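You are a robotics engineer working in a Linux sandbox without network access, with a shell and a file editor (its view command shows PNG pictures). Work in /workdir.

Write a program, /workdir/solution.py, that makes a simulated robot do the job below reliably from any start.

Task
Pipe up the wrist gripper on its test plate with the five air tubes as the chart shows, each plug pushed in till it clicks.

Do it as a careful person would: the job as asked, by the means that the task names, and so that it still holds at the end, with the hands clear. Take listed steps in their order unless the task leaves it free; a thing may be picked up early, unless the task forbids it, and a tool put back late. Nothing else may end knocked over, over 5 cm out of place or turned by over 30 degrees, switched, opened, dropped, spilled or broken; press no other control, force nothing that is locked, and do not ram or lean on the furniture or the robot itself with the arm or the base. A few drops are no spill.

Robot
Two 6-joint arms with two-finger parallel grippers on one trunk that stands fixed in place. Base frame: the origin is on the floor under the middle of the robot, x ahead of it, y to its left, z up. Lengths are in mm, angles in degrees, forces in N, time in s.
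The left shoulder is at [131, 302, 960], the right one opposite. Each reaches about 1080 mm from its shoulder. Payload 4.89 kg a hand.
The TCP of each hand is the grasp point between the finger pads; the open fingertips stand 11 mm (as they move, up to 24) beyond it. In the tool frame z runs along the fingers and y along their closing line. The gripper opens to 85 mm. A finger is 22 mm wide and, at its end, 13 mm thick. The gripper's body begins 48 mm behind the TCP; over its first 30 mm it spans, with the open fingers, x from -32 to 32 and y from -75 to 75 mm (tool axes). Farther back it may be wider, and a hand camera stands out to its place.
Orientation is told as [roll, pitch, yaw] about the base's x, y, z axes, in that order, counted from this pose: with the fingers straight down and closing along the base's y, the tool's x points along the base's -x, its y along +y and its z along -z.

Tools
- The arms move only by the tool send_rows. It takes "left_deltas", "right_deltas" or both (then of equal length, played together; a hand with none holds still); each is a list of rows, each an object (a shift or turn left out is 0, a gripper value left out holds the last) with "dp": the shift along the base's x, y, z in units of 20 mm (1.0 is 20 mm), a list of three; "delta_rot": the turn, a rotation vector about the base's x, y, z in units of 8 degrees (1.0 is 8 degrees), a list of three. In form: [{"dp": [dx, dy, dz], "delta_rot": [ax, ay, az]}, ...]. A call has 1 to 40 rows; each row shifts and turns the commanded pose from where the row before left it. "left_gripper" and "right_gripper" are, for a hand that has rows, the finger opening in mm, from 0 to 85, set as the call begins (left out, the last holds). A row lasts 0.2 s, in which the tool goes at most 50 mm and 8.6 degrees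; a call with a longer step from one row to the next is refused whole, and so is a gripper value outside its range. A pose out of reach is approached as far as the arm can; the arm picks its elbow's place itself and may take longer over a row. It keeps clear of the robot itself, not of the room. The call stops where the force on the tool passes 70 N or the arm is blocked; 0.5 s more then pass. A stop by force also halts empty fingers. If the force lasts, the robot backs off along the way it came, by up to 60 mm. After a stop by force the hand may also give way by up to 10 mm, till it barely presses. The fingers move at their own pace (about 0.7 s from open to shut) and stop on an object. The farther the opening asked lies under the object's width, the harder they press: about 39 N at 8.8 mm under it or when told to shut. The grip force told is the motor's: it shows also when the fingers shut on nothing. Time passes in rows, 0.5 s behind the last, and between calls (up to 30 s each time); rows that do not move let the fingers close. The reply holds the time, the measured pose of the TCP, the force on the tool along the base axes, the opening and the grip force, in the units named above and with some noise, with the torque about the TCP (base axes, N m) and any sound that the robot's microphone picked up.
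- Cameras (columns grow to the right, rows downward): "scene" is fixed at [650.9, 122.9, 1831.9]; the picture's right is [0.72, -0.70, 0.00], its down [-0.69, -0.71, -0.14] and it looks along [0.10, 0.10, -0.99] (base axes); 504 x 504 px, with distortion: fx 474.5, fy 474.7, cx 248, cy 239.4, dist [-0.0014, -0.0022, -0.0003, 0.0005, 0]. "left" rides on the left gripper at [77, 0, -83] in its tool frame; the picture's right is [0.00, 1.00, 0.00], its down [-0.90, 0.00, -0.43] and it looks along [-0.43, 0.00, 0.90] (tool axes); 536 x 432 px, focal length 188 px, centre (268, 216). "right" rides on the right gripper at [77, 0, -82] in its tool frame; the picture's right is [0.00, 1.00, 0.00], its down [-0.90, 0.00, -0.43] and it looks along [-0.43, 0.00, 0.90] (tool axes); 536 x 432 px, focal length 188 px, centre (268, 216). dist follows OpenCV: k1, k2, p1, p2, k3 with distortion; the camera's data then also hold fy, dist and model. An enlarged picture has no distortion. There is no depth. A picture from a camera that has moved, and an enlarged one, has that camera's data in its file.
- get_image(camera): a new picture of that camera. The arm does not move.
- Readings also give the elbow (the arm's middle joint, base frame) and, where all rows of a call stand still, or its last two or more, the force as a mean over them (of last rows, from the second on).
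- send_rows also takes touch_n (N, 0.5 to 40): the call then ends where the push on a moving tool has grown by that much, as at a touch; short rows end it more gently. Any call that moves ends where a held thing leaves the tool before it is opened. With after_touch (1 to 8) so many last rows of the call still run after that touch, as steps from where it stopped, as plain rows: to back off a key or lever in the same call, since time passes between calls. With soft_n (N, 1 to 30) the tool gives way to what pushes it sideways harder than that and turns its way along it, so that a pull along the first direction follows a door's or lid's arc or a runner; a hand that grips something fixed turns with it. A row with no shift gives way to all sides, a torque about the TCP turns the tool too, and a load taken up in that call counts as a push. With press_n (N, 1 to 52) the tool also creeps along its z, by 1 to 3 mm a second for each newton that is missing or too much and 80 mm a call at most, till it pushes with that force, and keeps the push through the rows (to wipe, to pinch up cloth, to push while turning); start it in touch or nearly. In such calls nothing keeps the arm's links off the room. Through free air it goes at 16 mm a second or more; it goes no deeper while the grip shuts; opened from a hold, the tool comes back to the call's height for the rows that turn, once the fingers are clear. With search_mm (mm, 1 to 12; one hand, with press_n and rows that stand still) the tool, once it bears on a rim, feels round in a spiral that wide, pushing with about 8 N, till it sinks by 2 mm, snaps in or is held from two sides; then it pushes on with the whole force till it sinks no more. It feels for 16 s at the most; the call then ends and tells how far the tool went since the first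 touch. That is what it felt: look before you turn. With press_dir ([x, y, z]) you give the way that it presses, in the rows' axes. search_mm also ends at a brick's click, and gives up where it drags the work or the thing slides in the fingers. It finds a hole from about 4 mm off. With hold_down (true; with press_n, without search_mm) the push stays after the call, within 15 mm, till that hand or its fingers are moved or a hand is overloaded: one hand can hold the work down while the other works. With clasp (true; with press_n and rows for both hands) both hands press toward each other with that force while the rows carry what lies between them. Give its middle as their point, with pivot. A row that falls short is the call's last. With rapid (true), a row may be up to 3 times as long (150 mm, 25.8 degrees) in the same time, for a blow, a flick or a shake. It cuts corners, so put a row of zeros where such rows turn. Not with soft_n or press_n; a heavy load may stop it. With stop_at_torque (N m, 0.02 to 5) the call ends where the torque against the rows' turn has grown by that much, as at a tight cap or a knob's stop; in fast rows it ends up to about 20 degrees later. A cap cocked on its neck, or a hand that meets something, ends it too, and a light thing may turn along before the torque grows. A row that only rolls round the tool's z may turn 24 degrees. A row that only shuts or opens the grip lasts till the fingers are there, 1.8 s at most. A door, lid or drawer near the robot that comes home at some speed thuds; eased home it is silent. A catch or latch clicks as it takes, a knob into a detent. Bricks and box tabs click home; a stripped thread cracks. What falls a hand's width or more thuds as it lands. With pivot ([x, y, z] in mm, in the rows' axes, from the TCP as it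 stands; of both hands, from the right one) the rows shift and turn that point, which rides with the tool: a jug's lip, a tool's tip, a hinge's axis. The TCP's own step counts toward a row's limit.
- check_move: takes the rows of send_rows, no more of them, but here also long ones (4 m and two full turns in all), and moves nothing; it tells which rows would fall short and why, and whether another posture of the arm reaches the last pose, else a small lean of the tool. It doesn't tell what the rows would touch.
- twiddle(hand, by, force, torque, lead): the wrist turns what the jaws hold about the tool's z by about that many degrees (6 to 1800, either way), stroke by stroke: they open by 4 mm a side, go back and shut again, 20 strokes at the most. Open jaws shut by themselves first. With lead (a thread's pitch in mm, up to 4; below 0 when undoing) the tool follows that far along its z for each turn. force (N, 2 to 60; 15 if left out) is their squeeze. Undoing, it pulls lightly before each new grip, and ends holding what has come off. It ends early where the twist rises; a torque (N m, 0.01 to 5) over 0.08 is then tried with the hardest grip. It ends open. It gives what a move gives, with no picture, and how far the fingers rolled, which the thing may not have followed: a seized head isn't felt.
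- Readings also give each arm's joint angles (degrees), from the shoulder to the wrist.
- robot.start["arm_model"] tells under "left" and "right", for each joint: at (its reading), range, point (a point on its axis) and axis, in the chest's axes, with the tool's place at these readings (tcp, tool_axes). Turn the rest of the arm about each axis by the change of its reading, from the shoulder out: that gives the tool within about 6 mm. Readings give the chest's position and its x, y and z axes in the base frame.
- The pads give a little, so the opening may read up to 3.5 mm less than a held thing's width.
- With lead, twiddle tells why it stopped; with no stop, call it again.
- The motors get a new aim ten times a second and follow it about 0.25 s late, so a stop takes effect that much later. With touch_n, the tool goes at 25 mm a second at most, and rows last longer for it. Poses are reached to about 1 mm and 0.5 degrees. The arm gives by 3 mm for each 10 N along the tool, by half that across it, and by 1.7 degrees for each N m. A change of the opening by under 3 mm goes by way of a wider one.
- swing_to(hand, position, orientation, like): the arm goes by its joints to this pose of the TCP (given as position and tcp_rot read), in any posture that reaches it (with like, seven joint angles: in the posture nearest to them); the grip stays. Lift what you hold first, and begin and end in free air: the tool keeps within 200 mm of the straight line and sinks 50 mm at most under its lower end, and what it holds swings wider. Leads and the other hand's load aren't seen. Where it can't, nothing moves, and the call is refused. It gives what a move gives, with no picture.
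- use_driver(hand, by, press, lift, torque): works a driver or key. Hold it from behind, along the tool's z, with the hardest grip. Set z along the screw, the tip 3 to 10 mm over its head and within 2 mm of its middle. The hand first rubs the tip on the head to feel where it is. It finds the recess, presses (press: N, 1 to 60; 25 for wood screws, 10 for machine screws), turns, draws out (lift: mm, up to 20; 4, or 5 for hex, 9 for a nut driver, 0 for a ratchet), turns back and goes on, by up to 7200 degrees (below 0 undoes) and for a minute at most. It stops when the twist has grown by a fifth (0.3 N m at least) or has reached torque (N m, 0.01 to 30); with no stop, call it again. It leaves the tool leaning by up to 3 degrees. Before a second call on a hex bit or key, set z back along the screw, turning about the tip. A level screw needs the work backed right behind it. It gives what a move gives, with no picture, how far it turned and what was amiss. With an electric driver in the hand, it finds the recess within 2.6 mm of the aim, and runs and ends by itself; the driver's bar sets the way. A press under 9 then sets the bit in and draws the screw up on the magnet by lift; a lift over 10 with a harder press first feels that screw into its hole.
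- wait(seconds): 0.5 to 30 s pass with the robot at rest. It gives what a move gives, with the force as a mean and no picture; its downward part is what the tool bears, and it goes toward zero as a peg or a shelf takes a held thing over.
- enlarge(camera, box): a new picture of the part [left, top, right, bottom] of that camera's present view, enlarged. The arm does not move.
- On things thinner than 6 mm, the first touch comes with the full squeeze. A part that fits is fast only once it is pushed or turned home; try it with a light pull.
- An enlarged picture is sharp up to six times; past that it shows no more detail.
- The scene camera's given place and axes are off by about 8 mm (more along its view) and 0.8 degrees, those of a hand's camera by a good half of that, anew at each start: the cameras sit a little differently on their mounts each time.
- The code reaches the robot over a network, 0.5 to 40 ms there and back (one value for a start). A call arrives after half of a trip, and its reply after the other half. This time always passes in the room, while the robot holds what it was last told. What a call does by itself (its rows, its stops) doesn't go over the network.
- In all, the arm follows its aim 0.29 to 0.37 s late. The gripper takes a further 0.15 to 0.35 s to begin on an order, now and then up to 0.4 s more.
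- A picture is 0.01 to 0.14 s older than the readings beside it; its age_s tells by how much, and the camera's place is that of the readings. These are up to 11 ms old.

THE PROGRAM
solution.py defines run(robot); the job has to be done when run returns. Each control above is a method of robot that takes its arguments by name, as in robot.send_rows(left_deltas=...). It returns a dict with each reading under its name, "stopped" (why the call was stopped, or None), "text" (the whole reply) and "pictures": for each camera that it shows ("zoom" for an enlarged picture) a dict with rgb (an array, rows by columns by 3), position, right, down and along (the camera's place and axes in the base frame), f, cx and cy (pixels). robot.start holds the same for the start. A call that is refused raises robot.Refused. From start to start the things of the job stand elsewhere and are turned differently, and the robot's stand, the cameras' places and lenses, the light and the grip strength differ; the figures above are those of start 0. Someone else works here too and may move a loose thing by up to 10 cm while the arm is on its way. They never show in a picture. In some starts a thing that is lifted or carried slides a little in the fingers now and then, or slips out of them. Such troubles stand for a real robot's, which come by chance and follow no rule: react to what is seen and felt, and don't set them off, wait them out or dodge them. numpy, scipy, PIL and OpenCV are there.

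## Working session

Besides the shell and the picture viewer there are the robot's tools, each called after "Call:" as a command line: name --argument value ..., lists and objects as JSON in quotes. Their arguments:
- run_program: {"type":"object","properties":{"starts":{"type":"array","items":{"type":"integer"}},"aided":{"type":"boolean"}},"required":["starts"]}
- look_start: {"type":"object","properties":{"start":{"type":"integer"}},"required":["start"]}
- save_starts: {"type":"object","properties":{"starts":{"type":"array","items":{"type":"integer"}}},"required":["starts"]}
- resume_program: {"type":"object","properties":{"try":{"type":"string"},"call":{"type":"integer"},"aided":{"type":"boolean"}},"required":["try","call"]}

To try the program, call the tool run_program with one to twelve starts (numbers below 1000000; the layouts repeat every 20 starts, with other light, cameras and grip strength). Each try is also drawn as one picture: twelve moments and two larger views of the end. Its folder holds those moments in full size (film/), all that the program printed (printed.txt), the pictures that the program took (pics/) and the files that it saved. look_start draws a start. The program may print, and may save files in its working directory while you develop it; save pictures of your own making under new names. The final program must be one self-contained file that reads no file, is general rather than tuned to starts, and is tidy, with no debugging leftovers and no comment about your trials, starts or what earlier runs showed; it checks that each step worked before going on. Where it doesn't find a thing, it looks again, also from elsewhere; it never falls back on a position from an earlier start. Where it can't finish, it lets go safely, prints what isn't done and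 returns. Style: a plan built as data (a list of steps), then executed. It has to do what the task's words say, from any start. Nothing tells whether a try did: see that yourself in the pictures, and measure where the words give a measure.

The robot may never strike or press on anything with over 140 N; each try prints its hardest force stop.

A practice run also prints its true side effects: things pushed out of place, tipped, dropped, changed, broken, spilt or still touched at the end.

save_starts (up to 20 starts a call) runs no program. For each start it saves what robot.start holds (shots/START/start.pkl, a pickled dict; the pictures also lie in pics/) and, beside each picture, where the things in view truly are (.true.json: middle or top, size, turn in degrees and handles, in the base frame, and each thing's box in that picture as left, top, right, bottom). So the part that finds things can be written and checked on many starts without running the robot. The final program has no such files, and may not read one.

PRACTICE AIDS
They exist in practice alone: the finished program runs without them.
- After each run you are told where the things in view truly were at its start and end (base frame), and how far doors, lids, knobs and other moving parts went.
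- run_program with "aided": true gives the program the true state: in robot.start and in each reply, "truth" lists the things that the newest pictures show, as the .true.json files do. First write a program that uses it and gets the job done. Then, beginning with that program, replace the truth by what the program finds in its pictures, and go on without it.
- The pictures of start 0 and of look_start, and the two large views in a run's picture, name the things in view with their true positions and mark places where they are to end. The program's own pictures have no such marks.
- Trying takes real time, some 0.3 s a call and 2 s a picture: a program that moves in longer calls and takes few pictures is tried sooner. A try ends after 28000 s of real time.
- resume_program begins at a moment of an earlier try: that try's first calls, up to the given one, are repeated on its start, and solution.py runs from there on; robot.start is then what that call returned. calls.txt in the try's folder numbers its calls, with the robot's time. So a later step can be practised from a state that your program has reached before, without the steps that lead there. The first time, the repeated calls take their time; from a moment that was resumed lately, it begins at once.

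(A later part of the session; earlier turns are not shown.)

View /workdir/v/m0.png

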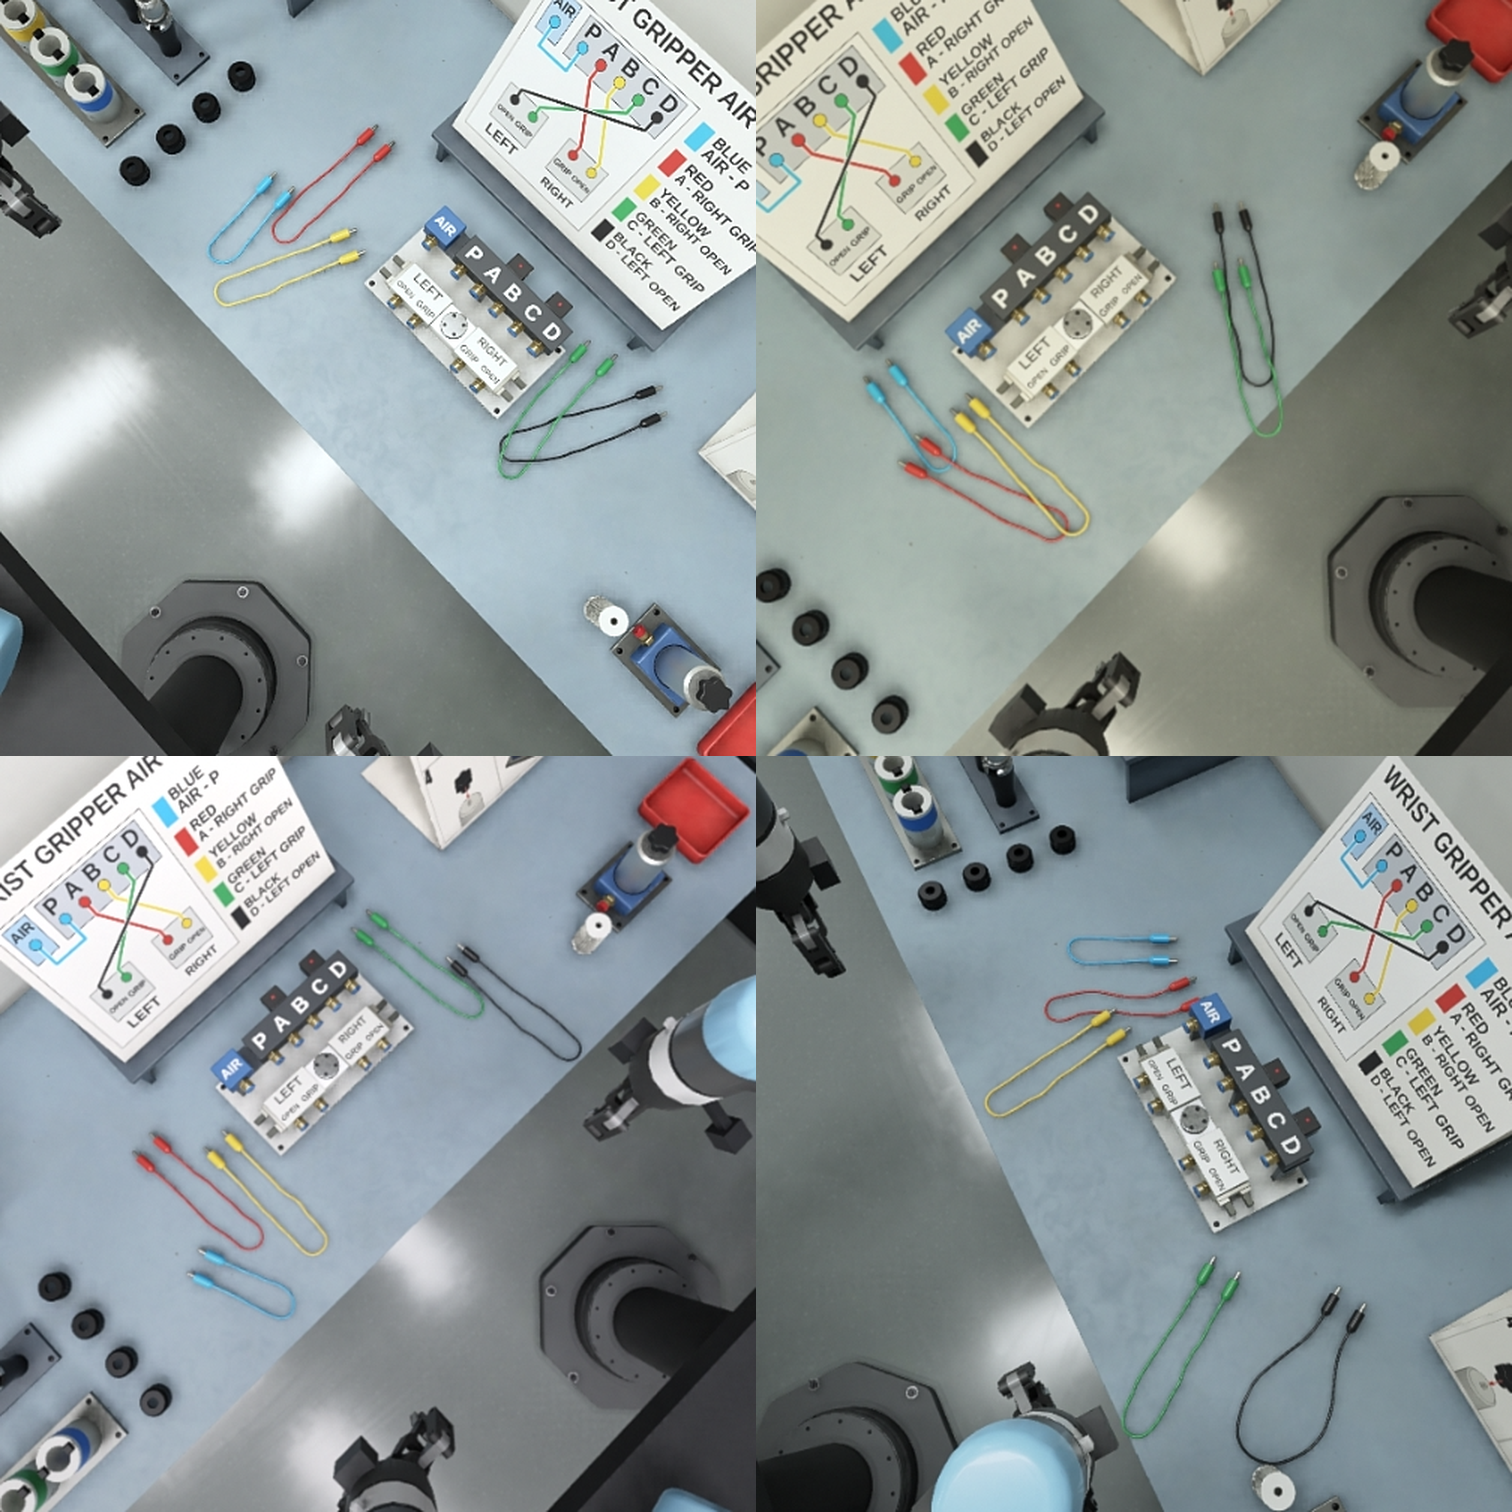

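View /workdir/v/m1.png

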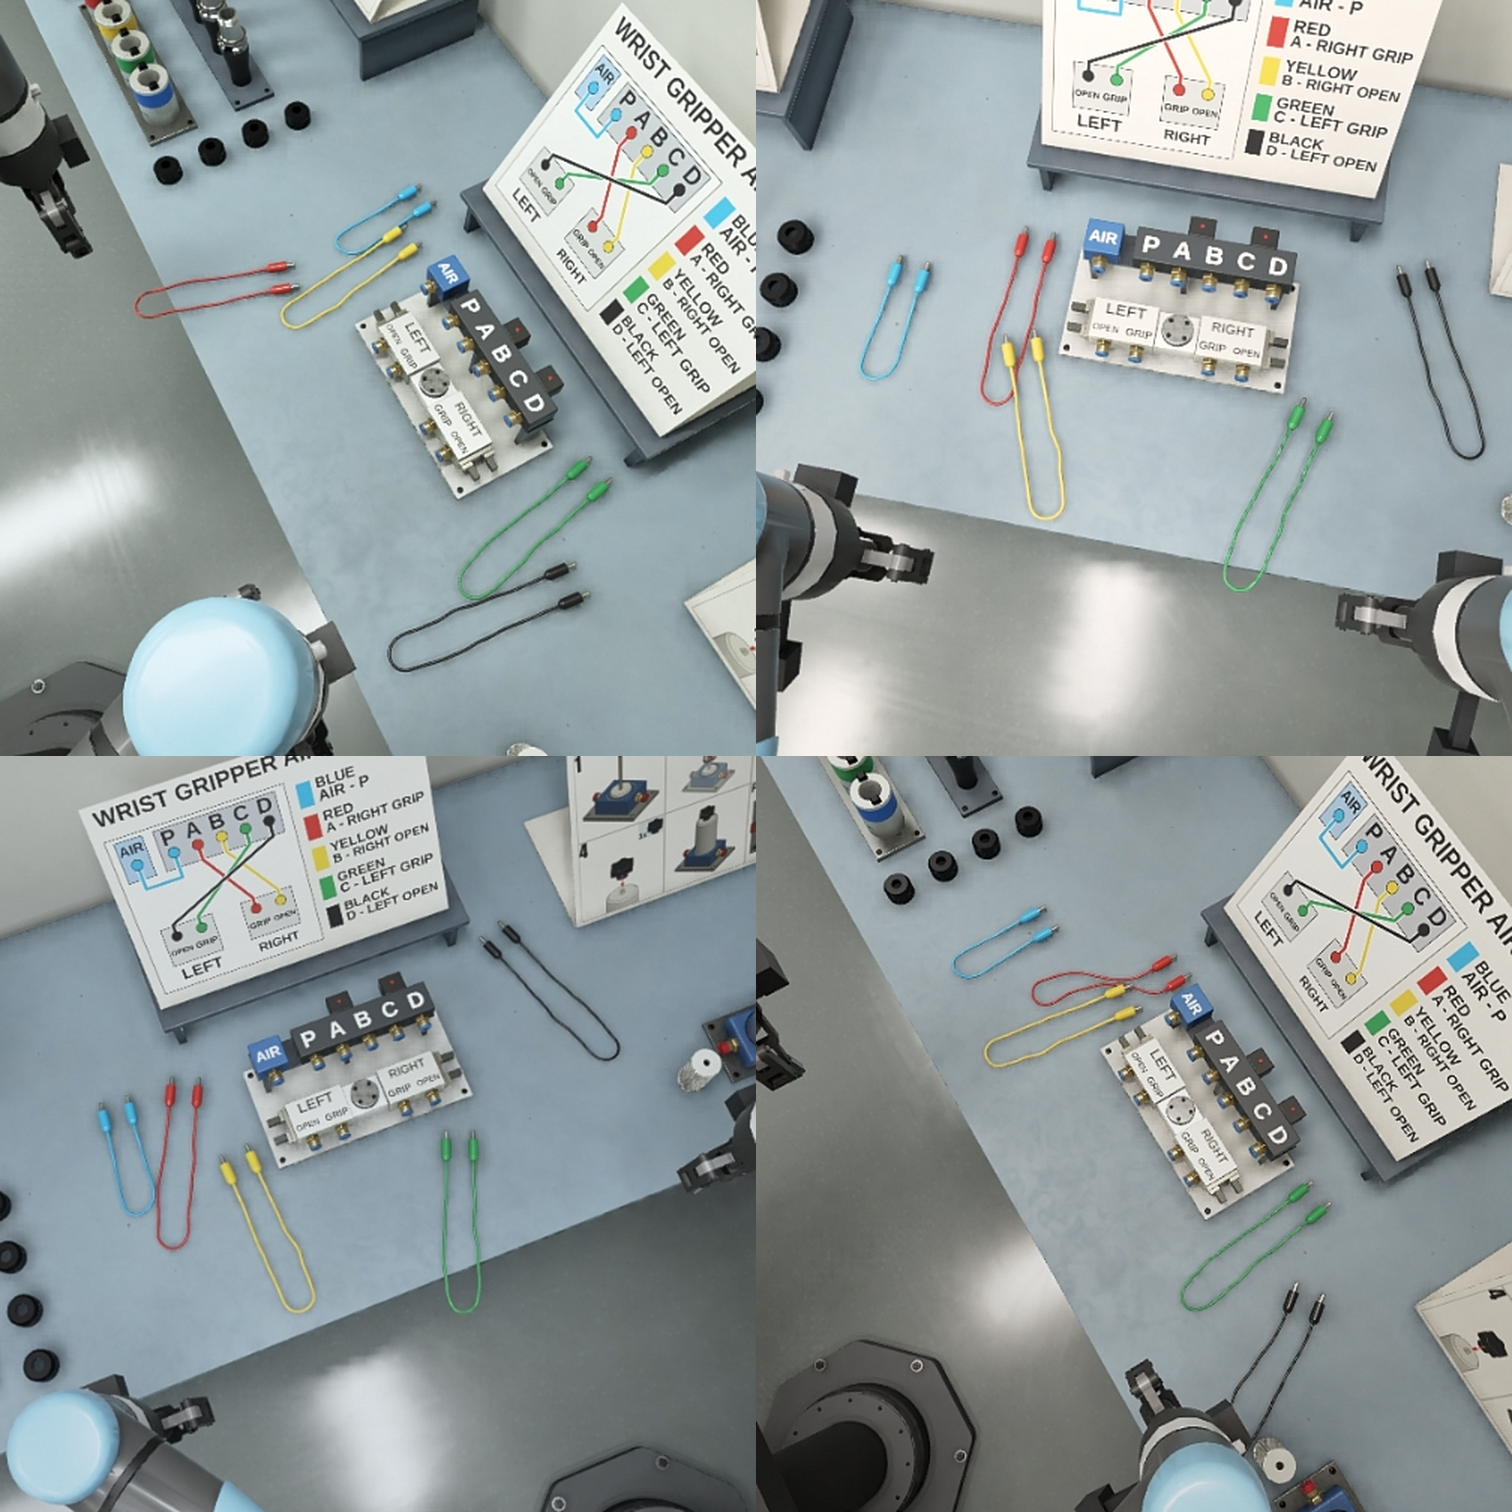

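View /workdir/v/m2.png

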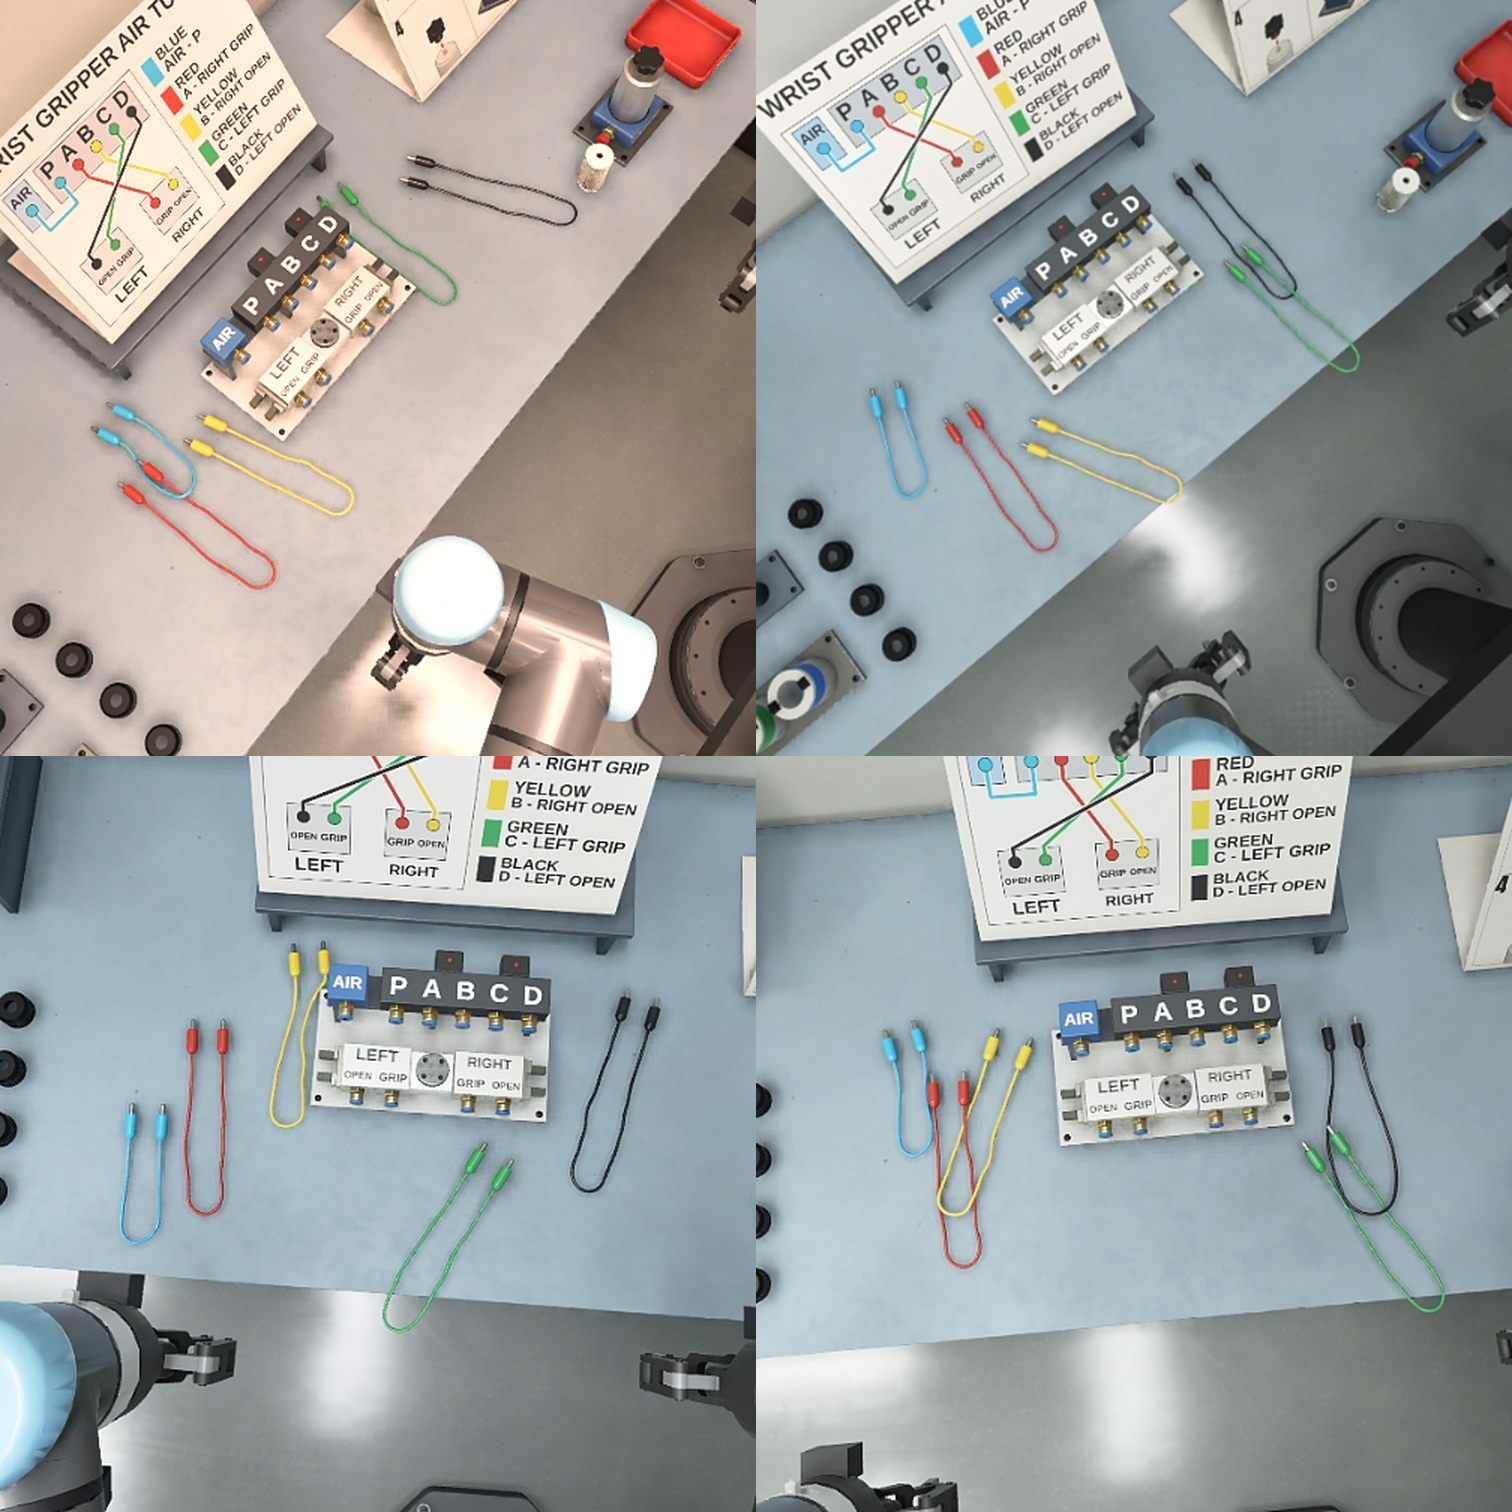

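View /workdir/v/m3.png

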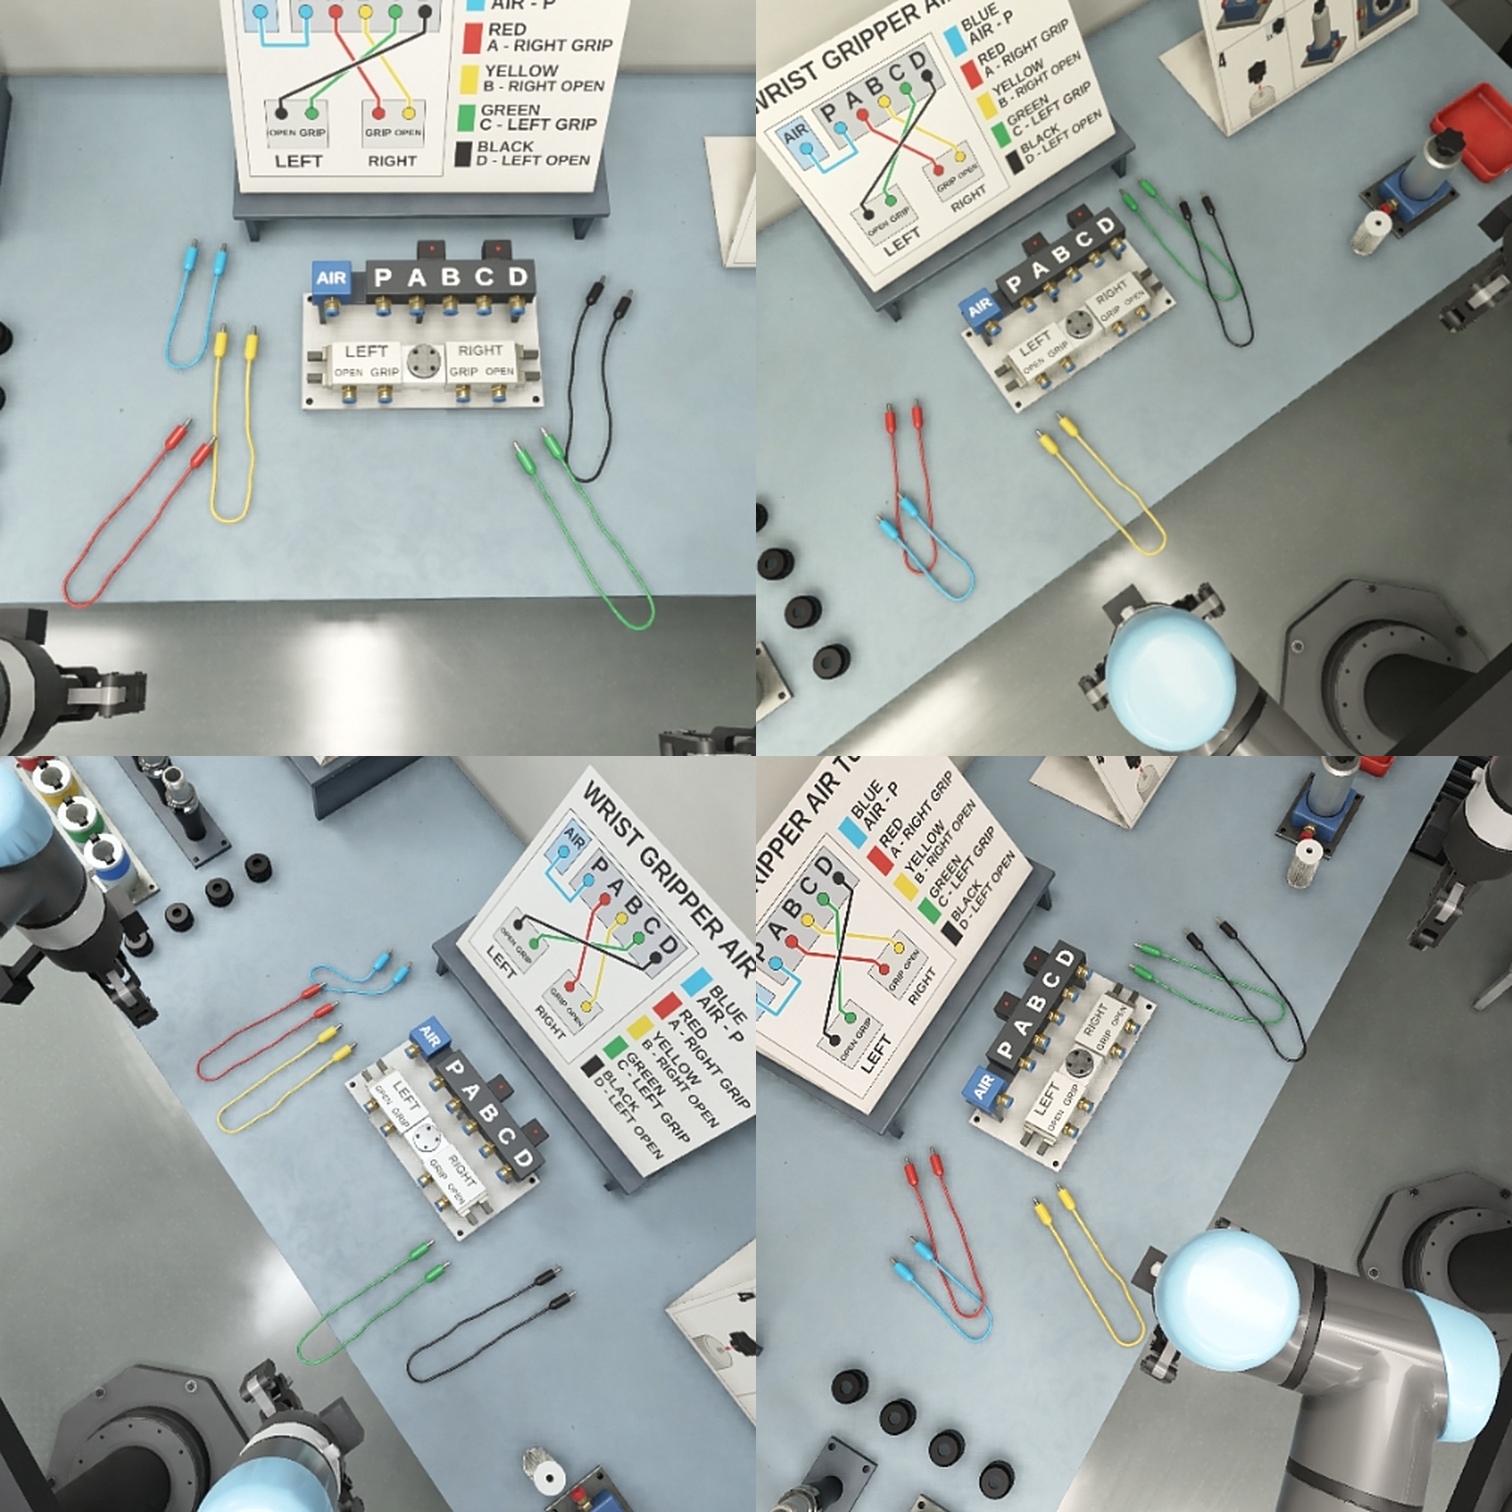

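View /workdir/v/m4.png

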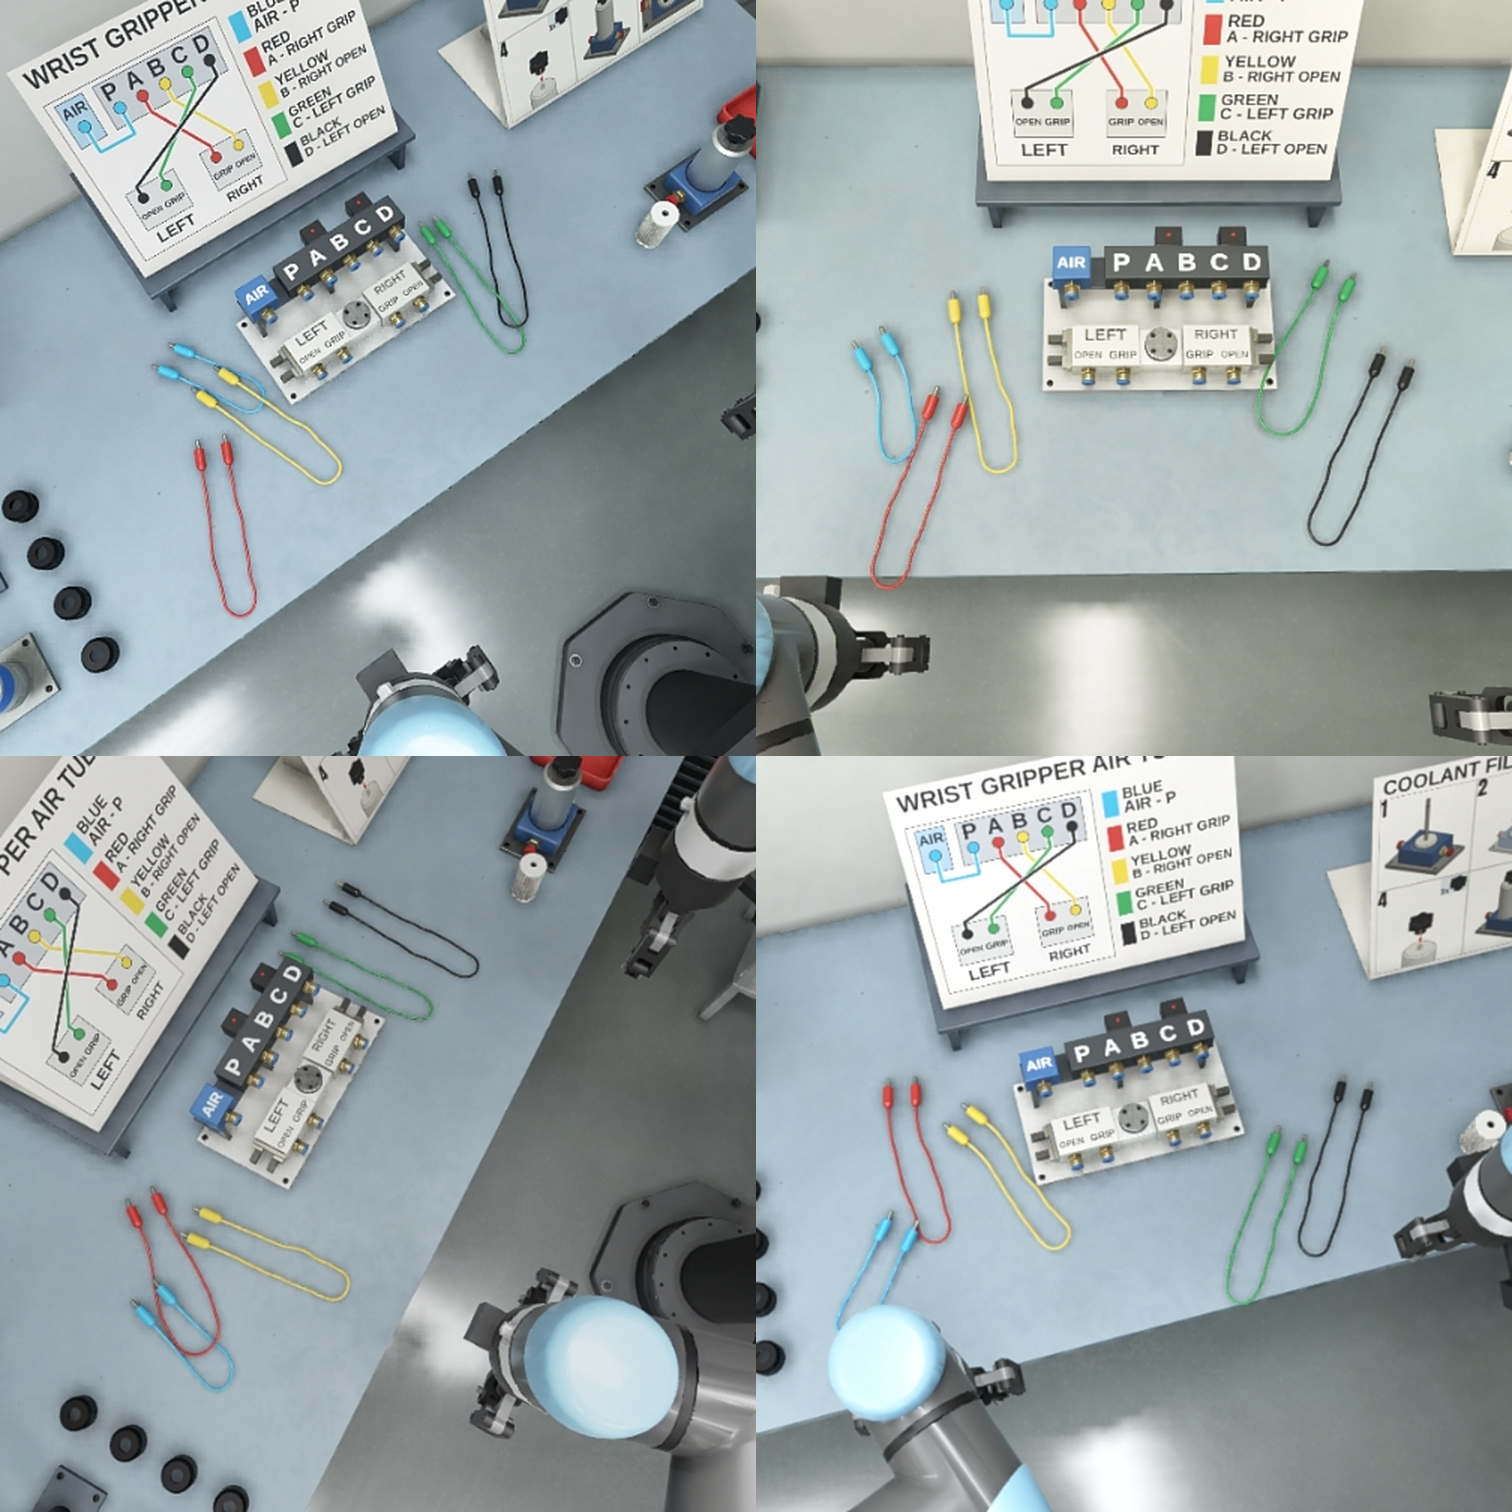

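```bash
cd /workdir; python3 -c "
import json,pickle,numpy as np
for s in range(20):
    d=pickle.load(open(f'shots/{s}/start.pkl','rb'))
    print(s,d['left_position'],d['left_tcp_rot'],d['right_position'],d['right_tcp_rot'],d['chest position'],d['pictures']['scene']['position'],d['pictures']['scene']['f'],d['pictures']['left']['f'],d['pictures']['left']['rgb'].shape,d['pictures']['scene']['rgb'].shape)
    t=json.load(open(f'shots/{s}/pics/000_scene.true.json'))
    print('   ',' | '.join(f\"{x['name'][:3]} {int(x['centre'][0])},{int(x['centre'][1])},{int(x['centre'][2])} {int(x['yaw'])+90}\" for x in t['things'] if 'plug' in x['name']))
    print('   ',set(x['name'] for x in t['things'] if 'tube' not in x['name']))
"
```

```text
0 [568.9, 570.3, 1124.5] [0.0, 0.0, 0.0] [467.1, -82.9, 1136.3] [0.0, 0.0, 0.0] [0.0, 0.1, 960.2] [ 650.9  122.9 1831.9] 474.5 187.6 (432, 536, 3) (504, 504, 3)
    blu 818,548,747 6 | blu 822,510,747 6 | red 988,495,747 0 | red 988,457,747 0 | yel 847,403,747 -22 | yel 833,368,747 -22 | gre 981,20,747 3 | gre 995,-23,747 3 | bla 1011,-96,747 -24 | bla 986,-129,747 -19
    {'knurled collet nut'}
1 [568.7, 451.7, 1086.4] [0.0, 0.0, 0.0] [549.0, -113.5, 1036.0] [0.0, 0.0, -0.1] [0.0, -0.1, 960.1] [ 678.4  267.4 1781.2] 505.2 187.6 (432, 536, 3) (504, 504, 3)
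    blu 1004,435,747 -7 | blu 999,397,747 -7 | red 888,472,747 17 | red 897,435,747 8 | yel 887,379,747 2 | yel 888,352,747 0 | gre 777,-8,747 -34 | gre 755,-37,747 -32 | bla 835,-68,747 -38 | bla 810,-97,747 -30
    {'white element'}
2 [474.8, 438.7, 1081.9] [0.0, 0.0, 0.0] [560.1, -9.7, 1064.4] [0.1, 0.0, -0.1] [-0.0, -0.0, 959.9] [ 663.   273.  1780.1] 448.9 187.6 (432, 536, 3) (504, 504, 3)
    blu 765,541,747 21 | blu 779,505,747 21 | red 958,483,747 5 | red 961,445,747 5 | yel 886,401,747 1 | yel 887,363,747 1 | gre 983,-13,747 7 | gre 988,-51,747 7 | bla 840,-87,747 2 | bla 844,-116,747 6
    {'white element'}
3 [537.6, 498.6, 1039.0] [0.0, 0.0, 0.0] [551.8, -98.0, 1055.3] [0.1, 0.0, -0.1] [0.1, -0.0, 960.0] [ 643.1  -67.3 1772.4] 506.6 187.6 (432, 536, 3) (504, 504, 3)
    blu 969,469,747 -28 | blu 951,436,747 -28 | red 959,388,747 -2 | red 958,350,747 -2 | yel 828,393,747 10 | yel 834,355,747 10 | gre 783,-4,747 31 | gre 803,-37,747 31 | bla 910,-114,747 28 | bla 928,-148,747 28
    {'white element'}
4 [538.5, 467.5, 1033.8] [0.0, 0.0, 0.0] [554.3, -83.0, 1110.5] [0.0, 0.0, 0.0] [0.1, 0.0, 960.0] [ 614.3 -116.6 1751.7] 511.6 187.6 (432, 536, 3) (504, 504, 3)
    blu 999,488,747 7 | blu 1004,451,747 7 | red 763,463,747 -17 | red 752,427,747 -17 | yel 941,433,747 10 | yel 948,396,747 10 | gre 981,-5,747 11 | gre 988,-42,747 11 | bla 884,-104,747 -7 | bla 880,-142,747 -7
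    {'knurled collet nut'}
5 [530.7, 403.2, 1085.6] [0.0, 0.0, 0.0] [557.4, -56.8, 1072.9] [0.1, 0.0, -0.1] [-0.1, -0.0, 959.9] [ 545.6  172.4 1800.1] 567.5 187.6 (432, 536, 3) (504, 504, 3)
    blu 889,561,747 -5 | blu 885,523,747 -5 | red 959,405,747 -3 | red 957,367,747 -3 | yel 808,389,747 23 | yel 822,354,747 21 | gre 794,14,747 -17 | gre 783,-23,747 -17 | bla 994,-98,747 22 | bla 1009,-133,747 22
    {'white element'}
6 [521.8, 588.4, 1108.9] [0.0, 0.0, 0.0] [556.4, -66.0, 1094.2] [0.1, 0.0, -0.1] [-0.1, 0.0, 960.1] [ 462.   381.3 2144.6] 700.8 187.6 (432, 536, 3) (504, 504, 3)
    blu 975,577,747 -5 | blu 972,539,747 -5 | red 977,478,747 -24 | red 961,443,747 -24 | yel 841,442,747 4 | yel 843,404,747 4 | gre 762,148,747 -22 | gre 748,112,747 -22 | bla 1015,-29,747 20 | bla 1028,-64,747 20
    {'star knob'}
7 [501.3, 396.8, 1110.1] [0.0, 0.0, 0.0] [644.3, -123.4, 1039.0] [0.0, 0.0, 0.0] [-0.1, 0.1, 960.0] [ 669.5   20.7 1798.8] 497.6 187.6 (432, 536, 3) (504, 504, 3)
    blu 838,564,747 1 | blu 839,526,747 1 | red 970,394,747 2 | red 971,356,747 2 | yel 886,390,747 -7 | yel 882,352,747 -7 | gre 953,0,747 7 | gre 958,-38,747 7 | bla 861,-114,747 36 | bla 883,-145,747 36
    {'white element'}
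8 [513.6, 420.9, 1061.3] [0.0, 0.0, 0.0] [470.0, -65.2, 1121.9] [0.0, 0.0, 0.0] [0.0, -0.0, 960.0] [ 493.2  525.6 2101.4] 690.0 187.6 (432, 536, 3) (504, 504, 3)
    blu 1007,469,747 12 | blu 1015,432,747 12 | red 926,504,747 2 | red 928,466,747 2 | yel 899,402,747 14 | yel 908,365,747 14 | gre 996,18,747 -14 | gre 987,-19,747 -14 | bla 922,-95,747 22 | bla 937,-130,747 22
    {'knurled collet nut'}
9 [462.5, 408.4, 1046.6] [0.0, 0.0, 0.0] [554.3, -83.0, 1086.5] [0.1, 0.0, -0.1] [-0.1, -0.0, 959.9] [ 618.7  320.4 1811.4] 484.4 187.6 (432, 536, 3) (504, 504, 3)
    blu 976,534,747 -21 | blu 962,499,747 -21 | red 871,471,747 -4 | red 868,433,747 -4 | yel 774,395,747 29 | yel 792,362,747 29 | gre 791,-5,747 5 | gre 794,-42,747 5 | bla 949,-35,747 -2 | bla 948,-73,747 -2
    {'white element'}
10 [550.0, 399.6, 1123.9] [0.0, 0.0, 0.0] [558.7, -41.8, 1083.7] [0.1, 0.0, -0.1] [-0.1, 0.0, 959.9] [ 610.9  233.5 1782.6] 570.4 187.6 (432, 536, 3) (504, 504, 3)
    blu 780,543,747 3 | blu 781,505,747 3 | red 892,479,747 4 | red 895,441,747 4 | yel 1001,361,747 9 | yel 1007,324,747 9 | gre 766,117,747 -28 | gre 748,83,747 -28 | bla 973,-58,747 -15 | bla 964,-95,747 -15
    {'white element'}
11 [477.2, 474.4, 1045.6] [0.0, 0.0, 0.0] [549.3, -111.1, 1029.1] [0.0, 0.0, -0.1] [0.1, -0.0, 960.0] [ 592.9  255.7 1808.1] 580.8 187.6 (432, 536, 3) (504, 504, 3)
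    blu 965,532,747 14 | blu 974,495,747 14 | red 901,478,747 1 | red 900,440,747 -2 | yel 954,401,747 -21 | yel 939,361,747 -26 | gre 774,18,747 27 | gre 791,-16,747 27 | bla 928,-23,747 2 | bla 929,-61,747 2
    {'white element'}
12 [514.5, 478.3, 1073.2] [0.0, 0.0, 0.0] [474.2, -12.9, 1106.0] [0.0, 0.0, 0.0] [-0.1, -0.2, 960.0] [ 523.8  247.3 1776.7] 584.2 187.6 (432, 536, 3) (504, 504, 3)
    blu 1019,467,747 -10 | blu 1013,430,747 -10 | red 787,470,747 -36 | red 765,439,747 -36 | yel 904,425,747 -6 | yel 900,387,747 -6 | gre 754,62,747 28 | gre 772,29,747 28 | bla 967,-44,747 -31 | bla 947,-76,747 -31
    {'knurled collet nut'}
13 [481.4, 348.2, 1031.3] [0.0, 0.0, 0.0] [548.7, -114.7, 1109.7] [0.0, 0.0, -0.1] [-0.0, 0.1, 960.1] [ 553.4  346.7 1786. ] 486.7 187.6 (432, 536, 3) (504, 504, 3)
    blu 788,558,747 10 | blu 798,519,747 7 | red 916,476,747 -26 | red 900,441,747 -26 | yel 757,313,747 6 | yel 761,275,747 6 | gre 999,-9,747 0 | gre 1002,-47,747 4 | bla 936,-73,747 -19 | bla 923,-108,747 -14
    {'star knob'}
14 [648.3, 473.2, 1076.1] [0.0, 0.0, 0.0] [560.3, -8.9, 1082.9] [0.1, 0.0, -0.1] [0.0, -0.0, 960.1] [ 685.9   78.4 1770.1] 462.5 187.6 (432, 536, 3) (504, 504, 3)
    blu 983,457,747 18 | blu 994,420,747 18 | red 864,478,747 -3 | red 862,440,747 -3 | yel 845,404,747 2 | yel 846,366,747 2 | gre 766,56,747 0 | gre 766,19,747 0 | bla 892,-78,747 -6 | bla 888,-116,747 -6
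    {'knurled collet nut'}
15 [591.3, 397.5, 1067.1] [0.0, 0.0, 0.0] [553.4, -87.2, 1066.3] [0.1, 0.0, -0.1] [0.0, 0.1, 960.0] [ 636.1  425.1 1780.4] 485.5 187.6 (432, 536, 3) (504, 504, 3)
    blu 935,545,747 -13 | blu 927,508,747 -13 | red 1000,425,747 -39 | red 976,396,747 -40 | yel 809,382,747 -28 | yel 790,348,747 -28 | gre 864,-2,747 -4 | gre 873,-39,747 7 | bla 820,-88,747 -24 | bla 784,-129,747 -20
    {'white element'}
16 [442.6, 400.7, 1066.4] [0.0, 0.0, 0.0] [474.2, -6.4, 1134.0] [0.0, 0.0, 0.0] [0.0, 0.0, 960.1] [ 515.5  371.1 1753.7] 487.2 187.6 (432, 536, 3) (504, 504, 3)
    blu 963,446,747 31 | blu 979,411,747 31 | red 829,468,747 -22 | red 815,433,747 -22 | yel 898,421,747 20 | yel 908,378,747 21 | gre 924,8,747 -4 | gre 920,-17,747 -1 | bla 949,-100,747 -22 | bla 930,-134,747 -29
    set()
17 [513.4, 456.0, 1034.4] [0.0, 0.0, 0.0] [472.9, -38.0, 1133.7] [0.0, 0.0, 0.0] [0.1, 0.1, 960.1] [ 519.3  242.6 1775.7] 575.6 187.6 (432, 536, 3) (504, 504, 3)
    blu 862,551,747 31 | blu 882,519,747 31 | red 802,460,747 -17 | red 790,424,747 -17 | yel 927,439,747 8 | yel 933,401,747 8 | gre 970,-34,747 -28 | gre 952,-67,747 -28 | bla 851,-96,747 -27 | bla 834,-130,747 -27
    {'knurled collet nut'}
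18 [506.1, 388.4, 1052.4] [0.0, 0.0, 0.0] [557.8, -52.7, 1084.5] [0.1, 0.0, -0.1] [-0.1, 0.0, 959.9] [ 632.   439.5 1787.8] 494.8 187.6 (432, 536, 3) (504, 504, 3)
    blu 905,560,747 -16 | blu 894,524,747 -16 | red 989,454,747 -33 | red 968,422,747 -33 | yel 895,445,747 6 | yel 898,407,747 6 | gre 989,12,747 0 | gre 989,-26,747 0 | bla 971,-96,747 -3 | bla 970,-134,747 -3
    {'white element'}
19 [518.6, 451.9, 1087.0] [0.0, 0.0, 0.0] [555.0, -78.4, 1037.5] [0.0, 0.0, -0.1] [-0.1, -0.0, 959.9] [ 372.5  327.3 2086.2] 700.8 187.6 (432, 536, 3) (504, 504, 3)
    blu 813,531,747 -37 | blu 790,500,747 -37 | red 998,494,747 -10 | red 992,456,747 -10 | yel 917,416,747 36 | yel 939,385,747 36 | gre 797,-2,747 -35 | gre 775,-33,747 -35 | bla 846,-114,747 -33 | bla 826,-146,747 -33
    {'white element'}
```

```bash
cd /workdir; cat > lib0.py <<'EOF'
import numpy as np, pickle
from scipy.spatial.transform import Rotation as Rot
R0 = np.diag([-1.0, 1.0, -1.0])
def rpy(r): return Rot.from_euler('xyz', r, degrees=True)
class B:
    def __init__(s, robot):
        s.r = robot; s.last = robot.start; s.n = 0
    def pose(s, h):
        return np.array(s.last[h + '_position'], float), rpy(s.last[h + '_tcp_rot'])
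    def rows(s, h, p, rot, step=40, ang=7):
        p0, r0 = s.pose(h)
        d = np.array(p, float) - p0
        w = np.degrees((rpy(rot) * r0.inv()).as_rotvec()) if rot is not None else np.zeros(3)
        n = int(max(1, np.ceil(np.linalg.norm(d) / step), np.ceil(np.linalg.norm(w) / ang)))
        return [{'dp': list(d / n / 20), 'delta_rot': list(w / n / 8)}] * n
    def go(s, h, p, rot=None, grip=None, step=40, **kw):
        a = {h + '_deltas': s.rows(h, p, rot, step)}
        if grip is not None: a[h + '_gripper'] = grip
        s.last = s.r.send_rows(**a, **kw)
        print('go', h, np.round(p, 1), rot, '->', s.last[h + '_position'], s.last[h + '_tcp_rot'], s.last[h + '_ft_force'], s.last[h + '_gripper_width'], s.last['stopped'], list(s.last.get('pictures', {})))
        return s.last
    def save(s, rep, name):
        pickle.dump(rep, open(f'{name}.pkl', 'wb'))
    def pic(s, cam, name, box=None):
        rep = s.r.get_image(camera=cam) if box is None else s.r.enlarge(camera=cam, box=box)
        s.save(rep, name)
        return rep
EOF
cat lib0.py > solution.py; cat >> solution.py <<'EOF'
def run(robot):
    b = B(robot)
    r = b.pic('scene', 'sc_zoom', [230, 120, 400, 290])
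    print(r['text']); print({k: v for k, v in r.items() if k not in ('pictures', 'text')})
    print({a: (v if a != 'rgb' else v.shape) for a, v in r['pictures']['zoom'].items()})
    r = b.go('left', [760, 300, 1000], [0, 0, 0])
    print(r['text'])
    k = 0
    for p, rot in [([800, 200, 950], [0, 0, 0]), ([900, 200, 950], [0, 0, 0]), ([780, 200, 880], [0, -20, 0]), ([740, 300, 860], [0, -35, 0]), ([740, 100, 860], [0, -35, 0]),([740, 200, 800], [0, -45, 0]), ([800, 330, 900], [0, 0, -60])]:
        b.go('left', p, rot)
        b.pic('left', f'v{k}')
        r = b.pic('left', f'z{k}', [134, 60, 402, 276])
        k += 1
    print({a: (v if a != 'rgb' else v.shape) for a, v in r['pictures']['zoom'].items()})
EOF
python3 - <<'EOF'
import pickle,numpy as np
d=pickle.load(open('/workdir/shots/0/start.pkl','rb'))['pictures']['scene']
def bp(u,v,z):
    r=d['along']+d['right']*(u-d['cx'])/d['f']+d['down']*(v-d['cy'])/d['f']
    return d['position']+r*(z-d['position'][2])/r[2]
for u,v,z in [(364,284,745),(498,418,745),(445,225,850),(432,132,790),(640,340,790)]: print(bp(u/1.5,v/1.5,z))
EOF
```

```text
[835.00870461 331.12855399 745.        ]
[836.23945464  38.08047429 745.        ]
[960.94348455 292.74920638 850.        ]
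[1071.27562026  423.37961733  790.        ]
[1062.68709163  -23.99555615  790.        ]
```

Call:
run_program --starts '[0]'

```text
start 0: the program ran to its end; ended at 17 s after 23 calls; force stops 0; side effects: none; picture: runs/002_start0/film.png
truly, at the start (base frame, mm): blue air tube middle [731.0, 520.0, 743.0]; blue tube plug middle [818.0, 548.0, 747.0], turned -84.0 degrees; blue tube plug middle [822.0, 510.0, 747.0], turned -84.0 degrees; red air tube middle [863.0, 475.0, 743.0]; red tube plug middle [988.0, 495.0, 747.0], turned -90.0 degrees; red tube plug middle [988.0, 457.0, 747.0], turned -90.0 degrees; yellow air tube middle [725.0, 432.0, 743.0]; yellow tube plug middle [847.0, 403.0, 747.0], turned -112.0 degrees; yellow tube plug middle [833.0, 368.0, 747.0], turned -112.0 degrees; green air tube middle [860.0, -14.0, 745.0]; green tube plug middle [981.0, 20.0, 747.0], turned -87.0 degrees; green tube plug middle [995.0, -23.0, 747.0], turned -87.0 degrees; black air tube middle [878.0, -55.0, 744.0]; black tube plug middle [1011.0, -96.0, 747.0], turned -114.0 degrees; black tube plug middle [986.0, -129.0, 747.0], turned -109.0 degrees; knurled collet nut middle [680.0, 704.0, 753.0], turned 180.0 degrees
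truly, at the end (base frame, mm): blue air tube middle [731.0, 520.0, 743.0]; blue tube plug middle [818.0, 548.0, 747.0], turned -84.0 degrees; blue tube plug middle [822.0, 510.0, 747.0], turned -84.0 degrees; red air tube middle [863.0, 475.0, 743.0]; red tube plug middle [988.0, 495.0, 747.0], turned -90.0 degrees; red tube plug middle [988.0, 457.0, 747.0], turned -90.0 degrees; yellow air tube middle [725.0, 432.0, 743.0]; yellow tube plug middle [847.0, 403.0, 747.0], turned -112.0 degrees; yellow tube plug middle [833.0, 368.0, 747.0], turned -112.0 degrees; green air tube middle [860.0, -14.0, 745.0]; green tube plug middle [981.0, 20.0, 747.0], turned -87.0 degrees; green tube plug middle [995.0, -23.0, 747.0], turned -87.0 degrees; black air tube middle [878.0, -55.0, 744.0]; black tube plug middle [1011.0, -96.0, 747.0], turned -114.0 degrees; black tube plug middle [986.0, -129.0, 747.0], turned -109.0 degrees; air tube chart middle [1154.0, 180.0, 963.0], turned -90.0 degrees
2.96 times; it has an f, cx and cy of its own
{'stopped': None, '2.96 times; it has an f, cx and cy of its own': ''}
{'position': array([ 650.9,  122.9, 1831.9]), 'right': array([ 0.7186, -0.6954,  0.    ]), 'down': array([-0.6881, -0.7111, -0.1445]), 'along': array([ 0.1005,  0.1038, -0.9895]), 'f': 1406.8, 'cx': 53.3, 'cy': 353.8, 'age_s': 0.066, 'rgb': (504, 504, 3)}
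go left [ 760  300 1000] [0, 0, 0] -> [761.4, 302.4, 999.9] [0.0, 0.0, 0.0] [0.4, -0.6, -0.6] 84.9 None []
t: 3.4
left_position: [761.4, 302.4, 999.9]
left_tcp_rot: [0.0, 0.0, 0.0]
left_ft_force: [0.4, -0.6, -0.6]
left_wrist_torque: [-0.02, -0.01, -0.02]
left_gripper_width: 84.9
left_finger_force: 0.0
left_joint angles: [-1.4, 30.5, 0.0, 71.9, 102.4, 90.0, -1.3]
left_elbow: [277.1, 417.5, 1323.7]
right_position: [467.1, -82.9, 1136.3]
right_tcp_rot: [0.0, 0.0, 0.0]
right_ft_force: [0.4, -0.4, -0.3]
right_wrist_torque: [0.01, 0.0, -0.01]
right_gripper_width: 85.2
right_finger_force: 0.0
right_joint angles: [25.0, 2.6, 0.0, 88.3, 91.0, 90.0, 24.9]
right_elbow: [75.9, -408.7, 1385.4]
left joints allow a turn about the tool's z of: [170.0, -170.0]
chest position: [0.0, 0.1, 960.2]
chest axes: [[1.0, 0.0, 0.0], [0.0, 1.0, 0.0], [0.0, 0.0, 1.0]]
go left [800 200 950] [0, 0, 0] -> [798.9, 199.5, 949.1] [0.1, 0.1, 0.0] [-0.4, -0.9, -0.3] 84.9 None []
go left [900 200 950] [0, 0, 0] -> [897.4, 199.0, 951.9] [0.0, 0.1, 0.0] [0.4, -0.4, 0.3] 84.9 None []
go left [780 200 880] [0, -20, 0] -> [781.8, 200.3, 879.1] [-0.1, -20.2, 0.0] [-0.5, 0.2, 0.1] 84.9 None []
go left [740 300 860] [0, -35, 0] -> [741.0, 298.0, 858.3] [0.0, -35.1, -0.1] [-0.3, 0.5, -0.3] 84.9 None []
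go left [740 100 860] [0, -35, 0] -> [739.3, 101.9, 860.4] [0.1, -35.0, -0.2] [-0.1, 0.1, -0.6] 84.9 None []
go left [740 200 800] [0, -45, 0] -> [739.7, 200.0, 801.7] [-0.2, -44.9, 0.2] [-0.1, 1.0, 0.4] 84.9 None []
go left [800 330 900] [0, 0, -60] -> [800.7, 329.1, 899.8] [0.0, 0.0, -60.1] [0.0, 0.0, 0.8] 84.9 None []
{'position': array([762.6, 395. , 982.2]), 'right': array([ 8.679e-01,  4.968e-01, -6.000e-04]), 'down': array([ 0.4485, -0.783 ,  0.431 ]), 'along': array([ 0.2136, -0.3743, -0.9024]), 'f': 375.2, 'cx': 268.0, 'cy': 312.0, 'age_s': 0.045, 'rgb': (432, 536, 3)}
```

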